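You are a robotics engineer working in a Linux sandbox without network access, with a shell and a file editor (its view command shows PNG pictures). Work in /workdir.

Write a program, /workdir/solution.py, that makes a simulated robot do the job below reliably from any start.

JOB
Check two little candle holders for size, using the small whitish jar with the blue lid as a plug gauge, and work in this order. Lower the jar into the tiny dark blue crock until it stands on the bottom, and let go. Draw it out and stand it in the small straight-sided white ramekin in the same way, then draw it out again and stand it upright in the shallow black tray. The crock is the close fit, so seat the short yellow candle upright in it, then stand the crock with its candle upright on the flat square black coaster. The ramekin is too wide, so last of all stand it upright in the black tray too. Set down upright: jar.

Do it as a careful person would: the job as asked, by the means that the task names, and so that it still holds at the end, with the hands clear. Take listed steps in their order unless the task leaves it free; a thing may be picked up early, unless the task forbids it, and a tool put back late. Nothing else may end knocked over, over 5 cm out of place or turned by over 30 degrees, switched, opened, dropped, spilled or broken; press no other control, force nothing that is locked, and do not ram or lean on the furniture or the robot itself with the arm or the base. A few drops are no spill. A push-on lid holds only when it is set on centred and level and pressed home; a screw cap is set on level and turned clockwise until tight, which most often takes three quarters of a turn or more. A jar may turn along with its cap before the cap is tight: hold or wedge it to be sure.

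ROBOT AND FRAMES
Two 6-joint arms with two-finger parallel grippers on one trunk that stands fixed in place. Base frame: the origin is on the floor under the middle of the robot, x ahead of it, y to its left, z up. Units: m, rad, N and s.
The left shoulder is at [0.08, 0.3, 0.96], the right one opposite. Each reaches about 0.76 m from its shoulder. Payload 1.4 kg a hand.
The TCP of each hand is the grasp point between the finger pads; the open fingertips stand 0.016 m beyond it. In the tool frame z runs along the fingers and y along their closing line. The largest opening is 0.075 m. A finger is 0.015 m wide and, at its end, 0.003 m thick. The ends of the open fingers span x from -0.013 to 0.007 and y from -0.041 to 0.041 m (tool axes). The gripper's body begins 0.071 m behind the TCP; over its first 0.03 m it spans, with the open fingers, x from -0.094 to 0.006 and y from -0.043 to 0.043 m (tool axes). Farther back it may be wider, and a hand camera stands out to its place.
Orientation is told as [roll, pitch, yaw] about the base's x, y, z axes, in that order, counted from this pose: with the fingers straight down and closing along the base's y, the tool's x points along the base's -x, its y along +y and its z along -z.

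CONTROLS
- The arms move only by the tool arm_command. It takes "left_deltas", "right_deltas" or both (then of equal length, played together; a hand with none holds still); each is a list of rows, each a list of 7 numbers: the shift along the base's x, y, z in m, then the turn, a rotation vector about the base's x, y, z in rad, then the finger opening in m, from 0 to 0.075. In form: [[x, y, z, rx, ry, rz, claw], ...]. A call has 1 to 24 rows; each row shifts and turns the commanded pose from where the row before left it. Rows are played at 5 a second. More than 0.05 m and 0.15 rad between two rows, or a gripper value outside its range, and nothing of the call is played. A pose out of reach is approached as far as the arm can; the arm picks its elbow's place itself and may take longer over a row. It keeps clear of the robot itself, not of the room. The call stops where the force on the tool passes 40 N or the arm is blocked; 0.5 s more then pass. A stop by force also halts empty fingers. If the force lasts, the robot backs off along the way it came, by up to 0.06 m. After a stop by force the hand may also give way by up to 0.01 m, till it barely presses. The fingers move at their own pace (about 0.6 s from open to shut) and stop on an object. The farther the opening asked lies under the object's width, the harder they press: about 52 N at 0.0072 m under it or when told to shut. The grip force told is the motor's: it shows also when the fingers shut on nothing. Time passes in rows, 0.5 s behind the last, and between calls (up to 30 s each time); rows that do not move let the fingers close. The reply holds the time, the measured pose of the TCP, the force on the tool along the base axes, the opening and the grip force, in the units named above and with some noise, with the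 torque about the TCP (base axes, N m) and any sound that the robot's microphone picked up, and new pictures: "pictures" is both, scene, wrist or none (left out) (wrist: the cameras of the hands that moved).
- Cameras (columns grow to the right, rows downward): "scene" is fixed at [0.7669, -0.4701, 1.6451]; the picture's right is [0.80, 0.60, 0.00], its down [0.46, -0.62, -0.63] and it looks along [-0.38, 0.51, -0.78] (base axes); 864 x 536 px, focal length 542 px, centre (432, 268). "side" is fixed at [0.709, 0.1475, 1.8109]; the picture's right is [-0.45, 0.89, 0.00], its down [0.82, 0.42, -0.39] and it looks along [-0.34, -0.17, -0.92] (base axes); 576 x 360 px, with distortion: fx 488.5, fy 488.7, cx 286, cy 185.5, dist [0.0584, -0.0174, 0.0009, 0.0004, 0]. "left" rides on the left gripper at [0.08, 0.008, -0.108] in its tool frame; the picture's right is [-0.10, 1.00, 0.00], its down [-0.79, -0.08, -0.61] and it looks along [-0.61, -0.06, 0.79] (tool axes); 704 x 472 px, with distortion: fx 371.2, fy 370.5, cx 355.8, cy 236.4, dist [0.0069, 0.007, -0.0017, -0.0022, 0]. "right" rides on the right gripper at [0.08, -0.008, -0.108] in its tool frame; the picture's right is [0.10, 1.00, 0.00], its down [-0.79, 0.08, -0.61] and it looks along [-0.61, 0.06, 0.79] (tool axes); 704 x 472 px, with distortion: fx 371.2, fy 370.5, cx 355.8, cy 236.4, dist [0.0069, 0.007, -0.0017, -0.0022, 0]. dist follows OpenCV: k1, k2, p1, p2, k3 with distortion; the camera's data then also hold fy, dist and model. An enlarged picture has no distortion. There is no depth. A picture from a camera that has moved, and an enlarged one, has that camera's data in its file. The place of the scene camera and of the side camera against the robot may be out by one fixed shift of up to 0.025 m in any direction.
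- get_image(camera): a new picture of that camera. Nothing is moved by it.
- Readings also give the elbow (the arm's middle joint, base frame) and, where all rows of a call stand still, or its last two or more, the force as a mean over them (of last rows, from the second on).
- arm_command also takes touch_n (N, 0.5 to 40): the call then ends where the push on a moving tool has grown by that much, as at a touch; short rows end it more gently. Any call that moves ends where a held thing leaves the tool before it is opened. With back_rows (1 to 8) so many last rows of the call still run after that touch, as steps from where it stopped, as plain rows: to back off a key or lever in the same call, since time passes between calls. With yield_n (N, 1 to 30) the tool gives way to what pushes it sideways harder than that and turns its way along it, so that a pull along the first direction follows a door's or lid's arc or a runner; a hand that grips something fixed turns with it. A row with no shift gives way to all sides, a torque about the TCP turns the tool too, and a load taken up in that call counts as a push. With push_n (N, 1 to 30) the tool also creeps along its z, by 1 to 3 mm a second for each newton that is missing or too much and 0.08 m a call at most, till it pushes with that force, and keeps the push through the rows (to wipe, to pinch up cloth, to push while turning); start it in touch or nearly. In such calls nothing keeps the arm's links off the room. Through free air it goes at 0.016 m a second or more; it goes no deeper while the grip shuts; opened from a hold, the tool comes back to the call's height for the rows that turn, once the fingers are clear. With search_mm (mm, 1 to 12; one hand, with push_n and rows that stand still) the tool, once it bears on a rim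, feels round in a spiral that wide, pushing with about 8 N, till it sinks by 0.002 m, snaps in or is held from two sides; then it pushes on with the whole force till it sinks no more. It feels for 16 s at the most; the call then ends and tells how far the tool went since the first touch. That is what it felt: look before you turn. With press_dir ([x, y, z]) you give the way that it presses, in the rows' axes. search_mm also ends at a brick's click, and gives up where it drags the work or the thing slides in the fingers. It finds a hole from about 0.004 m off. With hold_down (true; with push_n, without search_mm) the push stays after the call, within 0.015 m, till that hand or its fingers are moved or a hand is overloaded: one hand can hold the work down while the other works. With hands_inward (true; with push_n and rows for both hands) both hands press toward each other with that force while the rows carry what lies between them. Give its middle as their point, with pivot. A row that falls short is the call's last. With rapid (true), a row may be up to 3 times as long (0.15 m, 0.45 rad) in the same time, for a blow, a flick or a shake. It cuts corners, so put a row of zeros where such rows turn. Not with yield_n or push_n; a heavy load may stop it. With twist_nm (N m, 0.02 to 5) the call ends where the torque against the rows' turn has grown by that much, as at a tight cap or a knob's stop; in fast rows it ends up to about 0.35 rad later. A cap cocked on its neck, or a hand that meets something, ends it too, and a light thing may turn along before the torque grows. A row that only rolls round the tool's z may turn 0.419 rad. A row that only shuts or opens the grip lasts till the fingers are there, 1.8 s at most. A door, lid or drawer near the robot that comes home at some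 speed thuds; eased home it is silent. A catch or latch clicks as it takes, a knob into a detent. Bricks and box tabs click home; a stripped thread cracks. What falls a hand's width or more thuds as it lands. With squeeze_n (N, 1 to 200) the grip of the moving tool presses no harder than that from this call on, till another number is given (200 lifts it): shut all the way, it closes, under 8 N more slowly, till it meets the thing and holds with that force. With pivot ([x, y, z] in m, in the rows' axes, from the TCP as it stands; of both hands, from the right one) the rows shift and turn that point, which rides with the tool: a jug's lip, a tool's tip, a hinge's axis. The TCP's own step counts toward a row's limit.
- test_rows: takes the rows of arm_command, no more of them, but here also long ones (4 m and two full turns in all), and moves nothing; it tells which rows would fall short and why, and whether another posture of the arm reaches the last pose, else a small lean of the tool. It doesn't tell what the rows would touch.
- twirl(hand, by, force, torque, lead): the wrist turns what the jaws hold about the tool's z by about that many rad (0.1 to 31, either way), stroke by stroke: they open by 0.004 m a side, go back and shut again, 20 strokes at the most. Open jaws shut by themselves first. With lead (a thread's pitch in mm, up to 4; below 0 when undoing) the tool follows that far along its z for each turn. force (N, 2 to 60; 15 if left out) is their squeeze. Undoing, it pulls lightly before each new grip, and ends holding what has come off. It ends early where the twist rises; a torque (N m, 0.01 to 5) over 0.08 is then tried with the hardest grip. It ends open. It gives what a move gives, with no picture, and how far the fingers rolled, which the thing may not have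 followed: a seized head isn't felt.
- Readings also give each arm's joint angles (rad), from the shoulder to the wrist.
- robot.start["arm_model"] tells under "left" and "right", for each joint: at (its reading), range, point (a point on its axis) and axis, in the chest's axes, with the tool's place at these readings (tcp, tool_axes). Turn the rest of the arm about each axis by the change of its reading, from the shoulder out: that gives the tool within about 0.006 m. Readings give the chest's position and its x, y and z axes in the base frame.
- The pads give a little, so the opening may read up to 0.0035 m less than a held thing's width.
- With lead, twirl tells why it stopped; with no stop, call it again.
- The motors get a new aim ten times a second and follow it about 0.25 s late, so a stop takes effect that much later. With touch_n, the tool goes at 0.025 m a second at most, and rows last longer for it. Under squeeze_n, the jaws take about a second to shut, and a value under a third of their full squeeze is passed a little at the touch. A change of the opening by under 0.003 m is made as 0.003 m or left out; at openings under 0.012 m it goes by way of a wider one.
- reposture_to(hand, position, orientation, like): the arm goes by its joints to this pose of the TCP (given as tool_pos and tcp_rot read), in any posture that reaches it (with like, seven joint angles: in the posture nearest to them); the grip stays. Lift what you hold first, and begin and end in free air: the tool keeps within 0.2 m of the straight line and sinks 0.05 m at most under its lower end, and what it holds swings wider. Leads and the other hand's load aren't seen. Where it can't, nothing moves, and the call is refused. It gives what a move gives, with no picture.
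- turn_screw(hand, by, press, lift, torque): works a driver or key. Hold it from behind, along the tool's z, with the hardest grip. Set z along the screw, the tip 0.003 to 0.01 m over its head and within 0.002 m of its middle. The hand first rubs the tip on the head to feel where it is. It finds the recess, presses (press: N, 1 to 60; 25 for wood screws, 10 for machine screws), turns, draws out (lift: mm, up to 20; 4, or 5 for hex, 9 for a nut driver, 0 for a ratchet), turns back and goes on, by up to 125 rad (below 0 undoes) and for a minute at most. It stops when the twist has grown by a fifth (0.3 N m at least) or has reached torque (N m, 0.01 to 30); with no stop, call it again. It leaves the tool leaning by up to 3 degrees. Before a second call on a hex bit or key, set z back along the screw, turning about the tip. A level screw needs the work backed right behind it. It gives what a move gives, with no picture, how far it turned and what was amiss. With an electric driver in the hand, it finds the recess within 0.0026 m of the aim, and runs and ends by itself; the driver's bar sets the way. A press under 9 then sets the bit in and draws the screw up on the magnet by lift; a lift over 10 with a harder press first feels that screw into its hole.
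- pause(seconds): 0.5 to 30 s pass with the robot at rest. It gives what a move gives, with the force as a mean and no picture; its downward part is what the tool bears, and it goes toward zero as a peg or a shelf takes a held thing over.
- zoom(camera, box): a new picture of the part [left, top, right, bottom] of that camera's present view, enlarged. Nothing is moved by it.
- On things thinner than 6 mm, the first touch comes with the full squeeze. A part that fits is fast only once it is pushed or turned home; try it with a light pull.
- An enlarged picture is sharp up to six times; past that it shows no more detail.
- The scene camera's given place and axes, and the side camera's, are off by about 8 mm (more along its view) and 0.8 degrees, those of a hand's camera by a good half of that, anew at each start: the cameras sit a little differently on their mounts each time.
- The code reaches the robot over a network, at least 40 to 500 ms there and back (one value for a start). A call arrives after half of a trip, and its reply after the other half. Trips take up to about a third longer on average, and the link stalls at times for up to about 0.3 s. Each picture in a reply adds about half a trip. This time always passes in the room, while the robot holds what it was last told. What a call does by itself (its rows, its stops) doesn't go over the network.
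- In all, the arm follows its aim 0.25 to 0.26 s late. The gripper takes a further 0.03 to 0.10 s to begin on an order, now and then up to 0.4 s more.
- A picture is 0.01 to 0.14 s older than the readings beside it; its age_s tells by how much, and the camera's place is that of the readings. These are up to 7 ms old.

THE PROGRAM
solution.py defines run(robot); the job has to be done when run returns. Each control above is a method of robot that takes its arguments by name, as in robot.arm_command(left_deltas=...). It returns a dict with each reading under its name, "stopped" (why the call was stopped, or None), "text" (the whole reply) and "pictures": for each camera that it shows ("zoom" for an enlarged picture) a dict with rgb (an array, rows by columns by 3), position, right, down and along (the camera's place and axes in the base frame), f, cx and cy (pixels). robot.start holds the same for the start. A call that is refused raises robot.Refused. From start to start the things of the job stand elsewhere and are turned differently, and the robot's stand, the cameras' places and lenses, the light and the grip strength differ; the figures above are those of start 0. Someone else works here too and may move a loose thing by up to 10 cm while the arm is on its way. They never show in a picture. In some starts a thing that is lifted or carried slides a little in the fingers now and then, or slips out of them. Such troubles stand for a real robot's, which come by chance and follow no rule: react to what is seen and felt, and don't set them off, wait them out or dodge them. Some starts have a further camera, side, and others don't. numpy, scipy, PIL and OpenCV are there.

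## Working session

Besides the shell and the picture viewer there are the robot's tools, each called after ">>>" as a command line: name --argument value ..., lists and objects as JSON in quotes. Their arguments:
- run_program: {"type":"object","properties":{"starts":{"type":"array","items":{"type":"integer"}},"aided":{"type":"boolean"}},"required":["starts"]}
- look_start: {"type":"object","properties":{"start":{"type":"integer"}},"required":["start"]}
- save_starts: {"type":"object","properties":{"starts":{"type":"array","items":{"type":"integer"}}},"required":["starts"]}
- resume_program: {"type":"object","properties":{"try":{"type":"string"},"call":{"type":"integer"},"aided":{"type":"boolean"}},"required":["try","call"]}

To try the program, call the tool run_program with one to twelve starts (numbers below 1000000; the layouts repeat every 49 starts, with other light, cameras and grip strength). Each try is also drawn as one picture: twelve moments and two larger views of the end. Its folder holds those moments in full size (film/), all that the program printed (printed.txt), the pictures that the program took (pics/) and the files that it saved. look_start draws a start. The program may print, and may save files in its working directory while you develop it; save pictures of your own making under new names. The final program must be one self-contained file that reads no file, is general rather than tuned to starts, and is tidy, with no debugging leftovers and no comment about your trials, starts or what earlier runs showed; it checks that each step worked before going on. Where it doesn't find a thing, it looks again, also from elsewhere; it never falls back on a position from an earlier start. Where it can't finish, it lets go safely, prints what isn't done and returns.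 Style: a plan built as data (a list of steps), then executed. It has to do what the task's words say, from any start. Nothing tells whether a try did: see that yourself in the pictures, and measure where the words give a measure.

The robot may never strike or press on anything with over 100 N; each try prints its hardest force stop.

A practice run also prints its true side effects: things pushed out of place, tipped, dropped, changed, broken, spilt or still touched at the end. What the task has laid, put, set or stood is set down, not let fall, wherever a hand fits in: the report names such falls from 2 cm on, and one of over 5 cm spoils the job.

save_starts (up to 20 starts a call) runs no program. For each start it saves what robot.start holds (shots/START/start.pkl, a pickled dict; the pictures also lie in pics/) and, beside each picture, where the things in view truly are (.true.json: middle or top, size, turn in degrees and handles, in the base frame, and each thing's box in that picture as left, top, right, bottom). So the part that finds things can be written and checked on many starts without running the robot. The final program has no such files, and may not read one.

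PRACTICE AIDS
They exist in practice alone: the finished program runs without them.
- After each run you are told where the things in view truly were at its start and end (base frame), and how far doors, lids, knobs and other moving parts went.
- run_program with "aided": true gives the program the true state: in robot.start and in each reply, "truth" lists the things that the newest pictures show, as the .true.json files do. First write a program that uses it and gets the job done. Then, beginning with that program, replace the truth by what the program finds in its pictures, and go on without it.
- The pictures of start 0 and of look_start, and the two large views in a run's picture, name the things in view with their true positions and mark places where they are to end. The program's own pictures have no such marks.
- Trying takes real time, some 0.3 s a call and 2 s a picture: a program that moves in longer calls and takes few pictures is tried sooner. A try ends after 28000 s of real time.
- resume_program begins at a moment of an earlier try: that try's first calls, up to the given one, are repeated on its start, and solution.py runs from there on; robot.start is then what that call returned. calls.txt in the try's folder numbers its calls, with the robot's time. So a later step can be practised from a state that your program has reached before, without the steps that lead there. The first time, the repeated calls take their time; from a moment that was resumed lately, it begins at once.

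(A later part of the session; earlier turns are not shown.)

```bash
cd /workdir; ls; wc -l src/*; cat src/1_shapes.py src/2_vision.py
```

```text
__pycache__
dev
pics
runs
shots
solution.py
src
start0
  232 src/1_shapes.py
  276 src/2_vision.py
  234 src/3_arm.py
  263 src/4_bench.py
  332 src/5_planner.py
  308 src/6_work.py
 1645 total
"""Checks two candle holders with a jar as plug gauge, then puts candle, crock and ramekin in their places.

The fixed cameras give a rough map of the things. Each hand's camera then fits models of them to the edges
in its pictures, which tells where the hand truly is and how the held thing sits in it. Lengths are in
metres and angles in radians; a pose is a 4 x 4 matrix.
"""
from collections import namedtuple
from contextlib import suppress

import cv2
import numpy as np
from scipy.spatial.transform import Rotation

Step = namedtuple('Step', 'thing onto leave_room_for', defaults=[None])

PLAN = [
    Step('jar', 'crock'),
    Step('jar', 'ramekin'),
    Step('jar', 'tray', leave_room_for='ramekin'),
    Step('candle', 'crock'),
    Step('crock', 'coaster'),
    Step('ramekin', 'tray'),
]

TABLE = 0.88
UP = np.array([0., 0., 1.])


class Setback(Exception):
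    """Something did not go as expected; the step is taken up again from a fresh look."""


# ---------------------------------------------------------------- poses

def turn(vector):
    vector = np.array(vector, float)
    if vector.ndim == 1:
        return cv2.Rodrigues(vector)[0]
    return Rotation.from_rotvec(vector.reshape(-1, 3)).as_matrix().reshape(vector.shape + (3,))


def twist_between(start, end):
    """The shift and the turn, along the base's axes, from one pose to another."""
    return np.r_[(end - start)[:3, 3], Rotation.from_matrix(end[:3, :3] @ start[:3, :3].T).as_rotvec()]


def frame(position=(0, 0, 0), axes=np.eye(3)):
    pose = np.zeros(np.broadcast_shapes(np.shape(position)[:-1], np.shape(axes)[:-2]) + (4, 4))
    pose[..., :3, :3], pose[..., :3, 3], pose[..., 3, 3] = axes, position, 1
    return pose


def inverse(pose):
    axes = np.swapaxes(pose[..., :3, :3], -1, -2)
    return frame(-(axes @ pose[..., :3, 3:])[..., 0], axes)


def apply(pose, points):
    """The points moved by a pose, or by each of a stack of poses."""
    origin = pose[:3, 3] if pose.ndim == 2 else pose[..., None, :3, 3]
    return np.asarray(points) @ np.swapaxes(pose[..., :3, :3], -1, -2) + origin


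def twisted(pose, twist, about=np.zeros(3)):
    """The pose shifted and turned along the outer axes; `about` is the centre of the turn in its own frame."""
    twist = np.asarray(twist, float)
    axes = turn(twist[..., 3:]) @ pose[..., :3, :3]
    return frame(pose[..., :3, 3] + twist[..., :3] + (pose[..., :3, :3] - axes) @ about, axes)


def spin(angle):
    return frame(axes=turn(np.multiply.outer(angle, UP)))


def shifted(pose, shift):
    return frame(pose[..., :3, 3] + shift, pose[..., :3, :3])


def dot(a, b):
    return (a * b).sum(-1)


def angle_between(a, b, axis):
    return np.arctan2(dot(np.cross(a, b), axis), dot(a, b))


def unit(vector):
    return vector / np.maximum(np.linalg.norm(vector, axis=-1, keepdims=True), 1e-12)


def ramp(value, zero, one):
    return np.clip((value - zero) / (one - zero), 0, 1)


def lean(pose):
    return np.arccos(np.clip(pose[2, 2], -1, 1))


def bearing(pose):
    """The direction, seen from above, in which the pose leans."""
    return np.arctan2(pose[1, 2], pose[0, 2])


def upright(pose):
    return lean(pose) < 0.17


def mm(values):
    return np.array(values, float) / 1000


# ---------------------------------------------------------------- the things

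BLUE, YELLOW, WHITE, DARK, GREY, WOOD = range(6)


class Shape:
    """A profile of (radius, height) corners, in mm, swept round an axis or round a rectangular core.

    `creases` are the corners that show as lines, and `paint` gives the colour of the band after a corner.
    """

    def __init__(self, profile, sides, creases, paint, core=(0, 0)):
        self.profile, self.core, self.paint = mm(profile), mm(core), paint
        self.rim, self.height = self.profile.max(0)
        self.floor = self.profile[-1, 1]
        self.radius = self.rim + np.linalg.norm(self.core)
        self.middle = UP * self.height / 2
        if self.core.any():
            quarter = np.linspace(0, np.pi / 2, sides // 4)
            angles = np.concatenate([quarter + k * np.pi / 2 for k in range(4)])
            hubs = np.repeat([[1, 1], [-1, 1], [-1, -1], [1, -1]], sides // 4, 0) * self.core
        else:
            angles, hubs = np.arange(sides) * 2 * np.pi / sides, np.zeros((sides, 2))
        ring = np.c_[np.cos(angles), np.sin(angles)]
        self.grid = grid = np.array([np.c_[hubs * (r > 0) + r * ring, np.full(sides, z)] for r, z in self.profile])
        corners = np.c_[[[1, 1], [-1, 1], [-1, -1], [1, -1]] * (self.core + self.rim + 0.012), np.zeros(4)]
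        border = np.linspace(corners, np.roll(corners, 1, 0), 6, endpoint=False).reshape(-1, 3)
        self.surround = border if self.core.any() else border[:0]
        self.after = after = np.roll(grid, -1, 1)
        self.areas = np.cross(after[1:] - grid[:-1], grid[1:] - after[:-1])
        face = np.arange((len(grid) - 1) * sides).reshape(-1, sides)
        rings = np.arange(1, len(grid) - 1)
        self.ends = np.r_[np.stack([grid[1:-1], after[1:-1]], 2).reshape(-1, 2, 3),
                          np.stack([grid[1:-2], grid[2:-1]], 2).reshape(-1, 2, 3)]
        self.faces = np.r_[np.stack([face[:-1], face[1:]], 2).reshape(-1, 2),
                           np.stack([np.roll(face, 1, 1)[1:-1], face[1:-1]], 2).reshape(-1, 2)]
        self.crease = np.r_[np.repeat(np.isin(rings, creases), sides), np.zeros((len(rings) - 1) * sides, bool)]
        section = np.zeros((int(self.height * 4000) + 12, int(self.rim * 4000) + 12), np.uint8)
        flats = 1 if self.core.any() else np.cos(np.pi / sides)
        cv2.fillPoly(section, [np.round(self.profile * [flats, 1] * 4000 + [0, 4]).astype(np.int32)], 1)
        self.section = cv2.erode(section, np.ones((3, 3), np.uint8)).astype(bool)

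    def lowest(self, place):
        return apply(place, self.grid.reshape(-1, 3))[:, 2].min()

    def toppled(self, count, tilt=np.pi / 2):
        """Poses in which the thing lies or leans over the origin, in so many directions."""
        pose = frame(axes=turn([0, tilt, 0])) @ frame(-self.middle)
        return spin(np.arange(count) * 2 * np.pi / count) @ shifted(pose, -UP * self.lowest(pose))

    def off_axis(self, points):
        beyond = np.maximum(np.abs(points[..., :2]) - self.core, 0)
        return np.hypot(beyond[..., 0], beyond[..., 1])

    def distance(self, points):
        """Roughly how far the points lie from the thing; only a tray counts as open on top."""
        off, z = self.off_axis(points), points[..., 2]
        aside, above = off - self.rim, np.maximum(z - self.height, -z)
        if self.core.any() and self.floor < self.height:
            inside = np.minimum(np.hypot(self.inset(points), np.maximum(above, 0)), z - self.floor)
            return np.where(off < self.profile[-2, 0], inside, np.hypot(np.maximum(aside, 0), np.maximum(above, 0)))
        return np.hypot(np.maximum(aside, 0), np.maximum(above, 0)) + np.minimum(np.maximum(aside, above), 0)

    def inset(self, points):
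        """How far inside the edge of the floor the points lie, seen from above."""
        inward = np.maximum((self.core - np.abs(points[..., :2])).min(-1), 0)
        return self.profile[-2, 0] - self.off_axis(points) + inward

    def hides(self, points, eye):
        """Which of the points this shape hides from the eye, all in its own frame."""
        way = unit(eye - points)
        size = np.hypot(self.radius, self.height / 2)
        nearest = np.einsum('ij,ij->i', self.middle - points, way)
        near = np.linalg.norm(points + way * nearest[:, None] - self.middle, axis=1) < size
        steps = np.maximum(nearest[near] - size, 0.001)[:, None] + np.arange(0, 2 * size, 0.0015)
        probes = points[near, None] + way[near, None] * steps[..., None]
        rows, cols = self.section.shape
        solid = self.section[np.clip(np.round(probes[..., 2] * 4000).astype(int) + 4, 0, rows - 1),
                             np.minimum(np.round(self.off_axis(probes) * 4000).astype(int), cols - 1)]
        hidden = np.zeros(len(points), bool)
        hidden[near] = (solid & (steps < np.linalg.norm(eye - points[near], axis=1)[:, None])).any(1)
        return hidden

    def edges(self, eye, count):
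        """Points on the outlines and creases that face the eye, and the edge's direction at each."""
        facing = np.einsum('ijk,ik->ij', self.areas.reshape(-1, 3)[self.faces], eye - self.ends.mean(1)) > 0
        ends = self.ends[(facing[:, 0] != facing[:, 1]) | (self.crease & facing.all(1))]
        total = np.cumsum(np.linalg.norm(ends[:, 1] - ends[:, 0], axis=1))
        at = np.arange(0.5, count) * total[-1] / count
        k = np.searchsorted(total, at)
        way = unit(ends[k, 1] - ends[k, 0])
        points = ends[k, 1] - way * (total[k] - at)[:, None]
        seen = ~self.hides(points, eye)
        return points[seen], way[seen]

    def spots(self, eye, count):
        """Points on the coloured faces that the eye sees, and the colour of each."""
        paint = np.array([self.paint.get(band, -1) for band in range(len(self.areas))])
        shown = np.maximum(np.einsum('ijk,ijk->ij', self.areas, eye - self.grid[1:]), 0) * (paint >= 0)[:, None]
        total = np.cumsum(shown)
        band, side = np.unravel_index(np.searchsorted(total, np.arange(0.5, count) * total[-1] / count), shown.shape)
        s, t = np.random.default_rng(0).uniform(0.15, 0.85, (2, count, 1))
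        low, high = (self.grid[b, side] * (1 - s) + self.after[b, side] * s for b in (band, band + 1))
        points = np.r_[low * (1 - t) + high * t, self.surround]
        colours = np.r_[paint[band], np.full(len(self.surround), WOOD)]
        seen = ~self.hides(points, eye) & (colours >= 0)
        return points[seen], colours[seen]


SHAPES = {
    'crock': Shape([(0, 0), (22.2, 0), (25.1, 2.1), (27.85, 54.5), (25.7, 56), (23.7, 54.5), (22, 6), (0, 6)],
                   32, [3, 5], {2: BLUE, 3: BLUE, 4: BLUE, 5: BLUE}),
    'ramekin': Shape([(0, 0), (36.1, 0), (36.1, 35.3), (32, 38.2), (27.7, 35.3), (27.7, 8), (0, 8)],
                     32, [2, 4], {2: WHITE, 3: WHITE, 4: WHITE}),
    'jar': Shape([(0, 0), (19, 0), (21.2, 2.6), (21.2, 57.6), (18, 62.9), (18.6, 63), (18.6, 74.6), (0, 74.6)],
                 12, [5, 6], {5: BLUE, 6: BLUE}),
    'candle': Shape([(0, 0), (20, 0), (20, 49.5), (0, 49.5)], 12, [2], {1: YELLOW, 2: YELLOW}),
    'tray': Shape([(0, 0), (9, 0), (11.5, 2.7), (12, 23.5), (10.5, 24.4), (9, 23.5), (8, 3.6), (0, 3.6)],
                  16, [], {2: DARK, 3: DARK, 4: DARK, 5: DARK, 6: GREY}, core=(98, 53)),
    'coaster': Shape([(0, 0), (4.8, 0), (4.8, 6.4), (1.2, 7.8), (0, 7.8)], 12, [], {3: DARK}, core=(40, 40)),
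}


# ---------------------------------------------------------------- pictures

DIRECTIONS = 12
UNKNOWN = 0.25
Match = namedtuple('Match', 'quality shown edges')


class View:
    """A picture with its camera. Points and poses are given in the camera's frame."""

    def __init__(self, picture, enlarged=False):
        self.enlarged = enlarged
        u, _, v = np.linalg.svd(np.c_[picture['right'], picture['down'], picture['along']])
        self.pose = frame(picture['position'], u @ v)
        self.focal = np.array([picture['f'], picture.get('fy', picture['f'])])
        self.centre = np.array([picture['cx'], picture['cy']]) - 0.5
        self.dist = picture.get('dist', np.zeros(5))
        self.size = np.array(picture['rgb'].shape[1::-1])
        smooth = cv2.GaussianBlur(picture['rgb'].astype(np.float32) / 255, (0, 0), 0.8)
        self.lab = cv2.cvtColor(smooth, cv2.COLOR_RGB2Lab)
        self.bright = np.percentile(self.lab[::4, ::4, 0], 85)
        self.contrast = np.float32([1, 1.5, 1.5]) * np.float32(np.clip(80 / self.bright, 1, 2))
        self.blocked = np.zeros(self.size[::-1], np.uint8)
        self.stacks = {}

    def pixels(self, points):
        xy = np.clip(points[..., :2] / np.maximum(points[..., 2:], 1e-4), -3, 3)
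        k1, k2, p1, p2, _ = self.dist
        x, y = xy[..., 0], xy[..., 1]
        r2 = np.minimum(x * x + y * y, 2)
        gain = 1 + k1 * r2 + k2 * r2 * r2
        bent = np.stack([x * gain + 2 * p1 * x * y + p2 * (r2 + 2 * x * x),
                         y * gain + 2 * p2 * x * y + p1 * (r2 + 2 * y * y)], -1)
        return bent * self.focal + self.centre

    def usable(self, pixels):
        inside = ((pixels > 2) & (pixels < self.size - 3)).all(-1)
        at = np.clip(np.round(pixels).astype(int), 0, self.size - 1)
        return inside & (self.blocked[at[..., 1], at[..., 0]] == 0)

    def colours(self, pixels):
        if not pixels.size:
            return np.zeros(pixels.shape[:-1] + (3,))
        flat = pixels.reshape(len(pixels), -1, 2).astype(np.float32)
        found = cv2.remap(self.lab, flat, None, cv2.INTER_LINEAR, borderMode=cv2.BORDER_REPLICATE)
        return found.reshape(pixels.shape[:-1] + (3,))

    def likeness(self, lab):
        """How much each colour looks blue, yellow, white, dark, grey and like wood, from 0 to 1."""
        light = lab[..., 0] / self.bright
        red, warm = lab[..., 1] / (lab[..., 0] + 16), lab[..., 2] / (lab[..., 0] + 16)
        return np.array([ramp(warm, 0.02, -0.1),
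                         ramp(warm - 1.2 * red, 0.26, 0.38),
                         ramp(warm, 0.24, 0.15) * ramp(warm, -0.15, -0.05) * ramp(light, 0.35, 0.55),
                         ramp(light, 0.85, 0.6) * ramp(np.abs(warm), 0.22, 0.12),
                         ramp(np.abs(warm), 0.2, 0.12),
                         ramp(light, 0.4, 0.6) * ramp(warm, 0.06, 0.14)])

    def stack(self, shrink):
        """Maps at a reduced size: the edges in each direction, then the colours."""
        if shrink not in self.stacks:
            small = cv2.resize(self.lab, None, fx=1 / shrink, fy=1 / shrink, interpolation=cv2.INTER_AREA)
            gx, gy = (cv2.Sobel(small * self.contrast, -1, dx, 1 - dx) / 8 for dx in (1, 0))
            xx, xy, yy = (gx * gx).sum(2), (gx * gy).sum(2), (gy * gy).sum(2)
            angles = (np.arange(DIRECTIONS, dtype=np.float32) * np.pi / DIRECTIONS)[:, None, None]
            c, s = np.cos(angles), np.sin(angles)
            energy = np.sqrt(np.maximum(xx * c * c + 2 * xy * c * s + yy * s * s, 0))
            lead = np.maximum(energy - 2 * np.roll(energy, DIRECTIONS // 2, 0), 0)
            edges = [(e + cv2.dilate(e, np.ones((3, 3), np.uint8))) / 2 for e in lead / (lead + 3)]
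            blocked = cv2.resize(self.blocked, small.shape[1::-1], interpolation=cv2.INTER_NEAREST) > 0
            maps = np.where(blocked, UNKNOWN, np.concatenate([edges, self.likeness(small)])).astype(np.float32)
            self.stacks[shrink] = np.pad(maps, ((0, 0), (1, 1), (1, 1)), constant_values=UNKNOWN)
        return self.stacks[shrink]

    def lookup(self, pixels, layers, shrink):
        maps = self.stack(shrink)
        at = np.clip(np.round((pixels + 0.5) / shrink + 0.5).astype(int), 0, np.array(maps.shape[:0:-1]) - 1)
        return maps[layers, at[..., 1], at[..., 0]]

    def nearest_edge(self, pixels, along, reach):
        """The normal at each pixel, the offset along it to the likeliest edge within reach, and a trust in it."""
        across = along[:, ::-1] * [1, -1]
        steps = np.arange(-np.ceil(reach) - 2, np.ceil(reach) + 2.1, 0.5)
        lines = (pixels[:, None, None] + across[:, None, None] * steps[:, None, None]
                 + along[:, None, None] * np.arange(-2, 3)[:, None])
        profile = self.colours(lines).mean(2) * self.contrast
        slope = np.linalg.norm(profile[:, 2:] - profile[:, :-2], axis=2)
        left, mid, right, steps = slope[:, :-2], slope[:, 1:-1], slope[:, 2:], steps[2:-2]
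        peak = (mid >= left) & (mid > right) & self.usable(lines[:, 2:-2, 2])
        merit = np.where(peak, np.sqrt(mid) * np.exp(-0.5 * (steps / (0.7 * reach)) ** 2), 0)
        rows, best = np.arange(len(pixels)), merit.argmax(1)
        a, b, c = left[rows, best], mid[rows, best], right[rows, best]
        offset = steps[best] + 0.25 * np.clip((c - a) / np.maximum(2 * b - a - c, 1e-6), -1, 1)
        return across, offset, np.where(merit[rows, best] > 0, ramp(b, 0, 5) ** 2, 0)


def uncovered(points, items, skip):
    """Which points (in the camera's frame) none of the (shape, pose) items hides, but for the one skipped."""
    free = points[:, 2] > 0.02
    for k, (shape, pose) in enumerate(items):
        if k != skip and free.any():
            back = inverse(pose)
            free[free] = ~shape.hides(apply(back, points[free]), back[:3, 3])
    return free


def outline(view, items, k, count=260):
    """The edge points of item k that no item hides: in its own frame, as pixels, and their direction there."""
    shape, pose = items[k]
    points, way = shape.edges(inverse(pose)[:3, 3], count)
    free = uncovered(apply(pose, points), items, k)
    pixels = view.pixels(apply(pose, points[free]))
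    return points[free], pixels, unit(view.pixels(apply(pose, points[free] + way[free] * 1e-4)) - pixels)


def pattern(view, items, wanted, count=120):
    """What to look for in the maps of a view to find the wanted items: points, map layers and weights."""
    points, layers, weights = [], [], []
    for k in wanted:
        shape, pose = items[k]
        edge, _, along = outline(view, items, k, count)
        spots, paint = shape.spots(inverse(pose)[:3, 3], count // 3)
        free = uncovered(apply(pose, spots), items, k)
        normal = np.round(np.arctan2(-along[:, 0], along[:, 1]) / np.pi * DIRECTIONS).astype(int) % DIRECTIONS
        points += [apply(pose, edge), apply(pose, spots[free])]
        layers += [normal, DIRECTIONS + paint[free]]
        weights += [np.full(len(edge), 0.65 / max(len(edge), 1)), np.full(free.sum(), 0.35 / max(free.sum(), 1))]
    return np.concatenate(points), np.concatenate(layers), np.concatenate(weights) / len(wanted)


def peaks(score, count, spacing=7):
    rows, cols = np.nonzero(score >= cv2.dilate(score, np.ones((spacing, spacing), np.uint8)))
    return [(score[rows[k], cols[k]], rows[k], cols[k]) for k in np.argsort(-score[rows, cols])[:count]]


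def slide(view, items, wanted, angle, stretches, count):
    """The shifts of the wanted items, across the view and along it, that lay them best on the picture."""
    shrink = 2 if angle < 0.12 else 3
    points, layers, weights = pattern(view, items, wanted)
    shape, pose = items[wanted[0]]
    middle = apply(pose, shape.middle)
    steps = np.arange(-int(angle * view.focal[0] / shrink), int(angle * view.focal[0] / shrink) + 1) * shrink
    shifts = np.stack(np.meshgrid(steps, steps), -1)
    found = []
    for stretch in stretches:
        pixels = view.pixels(points + middle * stretch)
        score = np.array([view.lookup(pixels + row[:, None], layers, shrink) @ weights for row in shifts], np.float32)
        for merit, row, col in peaks(score, count):
            across = np.r_[shifts[row, col] / view.focal, 0] * middle[2] * (1 + stretch)
            found.append((merit, middle * stretch + across))
    return [shift for _, shift in sorted(found, key=lambda entry: -entry[0])[:count]]


def sweep(view, camera, group, poses, box, count):
    """Where in a box of the table a group of items, turned as one of the poses, looks likeliest."""
    back, size = inverse(camera), group[0][0].radius
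    step = np.clip(size / 15, 0.0025, 0.0075)
    centres = [np.array([x, y, 0]) for x in np.arange(box[0] + 0.06, box[1] + 0.06, 0.12)
               for y in np.arange(box[2] + 0.06, box[3] + 0.06, 0.12)]
    side = np.arange(-0.06, 0.06, step)
    tile = np.stack([*np.meshgrid(side, side), np.zeros((len(side),) * 2)], -1)
    found = []
    for centre in centres:
        middle = apply(back, centre + UP * TABLE)
        if (np.abs(view.pixels(middle) / view.size - 0.5) > 0.6).any():
            continue
        shrink = max(1, int(round(view.focal[0] * step / middle[2] / 1.3)))
        moves = tile @ back[:3, :3].T
        for k, pose in enumerate(poses):
            items = [(shape, back @ shifted(pose, centre) @ seat) for shape, seat in group]
            points, layers, weights = pattern(view, items, range(len(items)), 75)
            tint = layers >= DIRECTIONS

            def merits(moves, part):
                return view.lookup(view.pixels(moves[..., None, :] + points[part]), layers[part], shrink) @ weights[part]

            if k == 0 and merits(2 * moves, tint).max() < 0.15 * weights[tint].sum():
                break
            score = merits(moves, tint)
            likely = score > 0.45 * weights[tint].sum()
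            score[likely] += merits(moves[likely], ~tint)
            found += [(merit, shifted(pose, centre + tile[row, col]))
                      for merit, row, col in peaks(score.astype(np.float32), 2)]
    chosen = []
    for _, pose in sorted(found, key=lambda entry: -entry[0]):
        if len(chosen) < count and all(np.linalg.norm((pose - other)[:2, 3]) > 0.4 * size for other in chosen):
            chosen.append(pose)
    return chosen


def settle(misses, x, sigma, trust, reach):
    """One robust least-squares step on parameters x with priors of width sigma round zero."""
    miss = misses(x)
    slopes = np.array([(misses(x + d) - miss) * 1e3 for d in np.diag(sigma * 1e-3)]).T
    step, scale = np.zeros(len(x)), max(0.25 * reach, 0.5)
    for width in (2, 1.4, 1, 1):
        weight = trust / (1 + ((miss + slopes @ step) / (width * scale)) ** 2) ** 2 / (1 + 2 * scale) ** 2
        normal = slopes.T @ (slopes * weight[:, None]) + np.eye(len(x))
        step = -np.linalg.solve(normal, slopes.T @ (weight * miss) + x / sigma)
    return x + step * sigma, np.linalg.inv(normal)


def fit(view, scene, wanted, sigma, reaches, start=None):
    """The parameters x that lay the wanted ones of the items `scene(x)` on the edges in the picture.

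    Their covariance, in units of sigma, comes second.
    """
    sigma = np.asarray(sigma, float)
    x, doubt = np.zeros(len(sigma)) if start is None else np.array(start, float), np.eye(len(sigma))
    for reach in reaches:
        items = scene(x)
        lines = [outline(view, items, k) for k in wanted]
        pixels, along = (np.concatenate([line[part] for line in lines]) for part in (1, 2))
        seen = view.usable(pixels)
        if seen.sum() < 5:
            break
        across, offset, trust = view.nearest_edge(pixels[seen], along[seen], reach)

        def misses(x):
            items = scene(x)
            points = np.concatenate([apply(items[k][1], line[0]) for k, line in zip(wanted, lines)])
            return np.einsum('ij,ij->i', view.pixels(points[seen]) - pixels[seen], across) - offset

        x, doubt = settle(misses, x, sigma, trust, reach)
    return x, doubt


def share_shown(view, items, k):
    shape, pose = items[k]
    return view.usable(outline(view, items, k, 80)[1]).sum() / max(len(shape.edges(inverse(pose)[:3, 3], 80)[0]), 1)


def match(view, items, k):
    """How well item k agrees with the picture in edges and colour, and what share of its edges can be seen."""
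    shape, pose = items[k]
    _, pixels, along = outline(view, items, k)
    seen = view.usable(pixels)
    if seen.sum() < 10:
        return Match(0, 0, 0)
    _, offset, trust = view.nearest_edge(pixels[seen], along[seen], 3)
    spots, paint = shape.spots(inverse(pose)[:3, 3], 120)
    spots = apply(pose, spots)
    free = uncovered(spots, items, k) & view.usable(view.pixels(spots))
    tint = 1
    if free.sum() > 5:
        likeness = view.likeness(view.colours(view.pixels(spots[free])))[paint[free], np.arange(free.sum())]
        around = paint[free] == WOOD
        tint = np.prod([ramp(likeness[part].mean(), 0.05, full) for part, full in ((~around, 0.5), (around, 0.75))
                        if part.any()])
    edges = np.mean(np.sqrt(trust) * ramp(np.abs(offset), 1.8, 0.8))
    return Match(edges * tint, share_shown(view, items, k), edges)


def seek(view, scene, wanted, sigma, start):
    """Like `fit`, but searches all of the picture that sigma allows for the wanted items."""
    def middle(x):
        shape, pose = scene(x)[wanted[0]]
        return apply(pose, shape.middle)

    here = middle(start)
    slopes = np.array([(middle(start + d) - here) * 1e3 for d in np.diag(sigma * 1e-3)]).T
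    along = np.linalg.norm(unit(here) @ slopes) / np.linalg.norm(here)
    across = np.linalg.norm(np.cross(unit(here), slopes.T)) / np.linalg.norm(here)
    stretches = np.arange(-int(50 * along), int(50 * along) + 1) * 0.05
    shifts = [np.zeros(3)] + slide(view, scene(start), wanted, np.clip(2.5 * across, 0.04, 0.35), stretches, 3)
    reaches = (24, 18, 14, 11, 8, 5, 3, 2) if len(wanted) > 2 else (8, 5, 3, 2)
    tries = [fit(view, scene, wanted, sigma, reaches, start + sigma * (np.linalg.pinv(slopes) @ shift))[0]
             for shift in shifts]

    def merit(x):
        agreements = [match(view, scene(x), k) for k in wanted]
        return sum(quality * min(1, 0.5 + 2 * shown) for quality, shown, _ in agreements) - 0.004 * np.sum((x / sigma) ** 2)

    return max(tries, key=merit)
```

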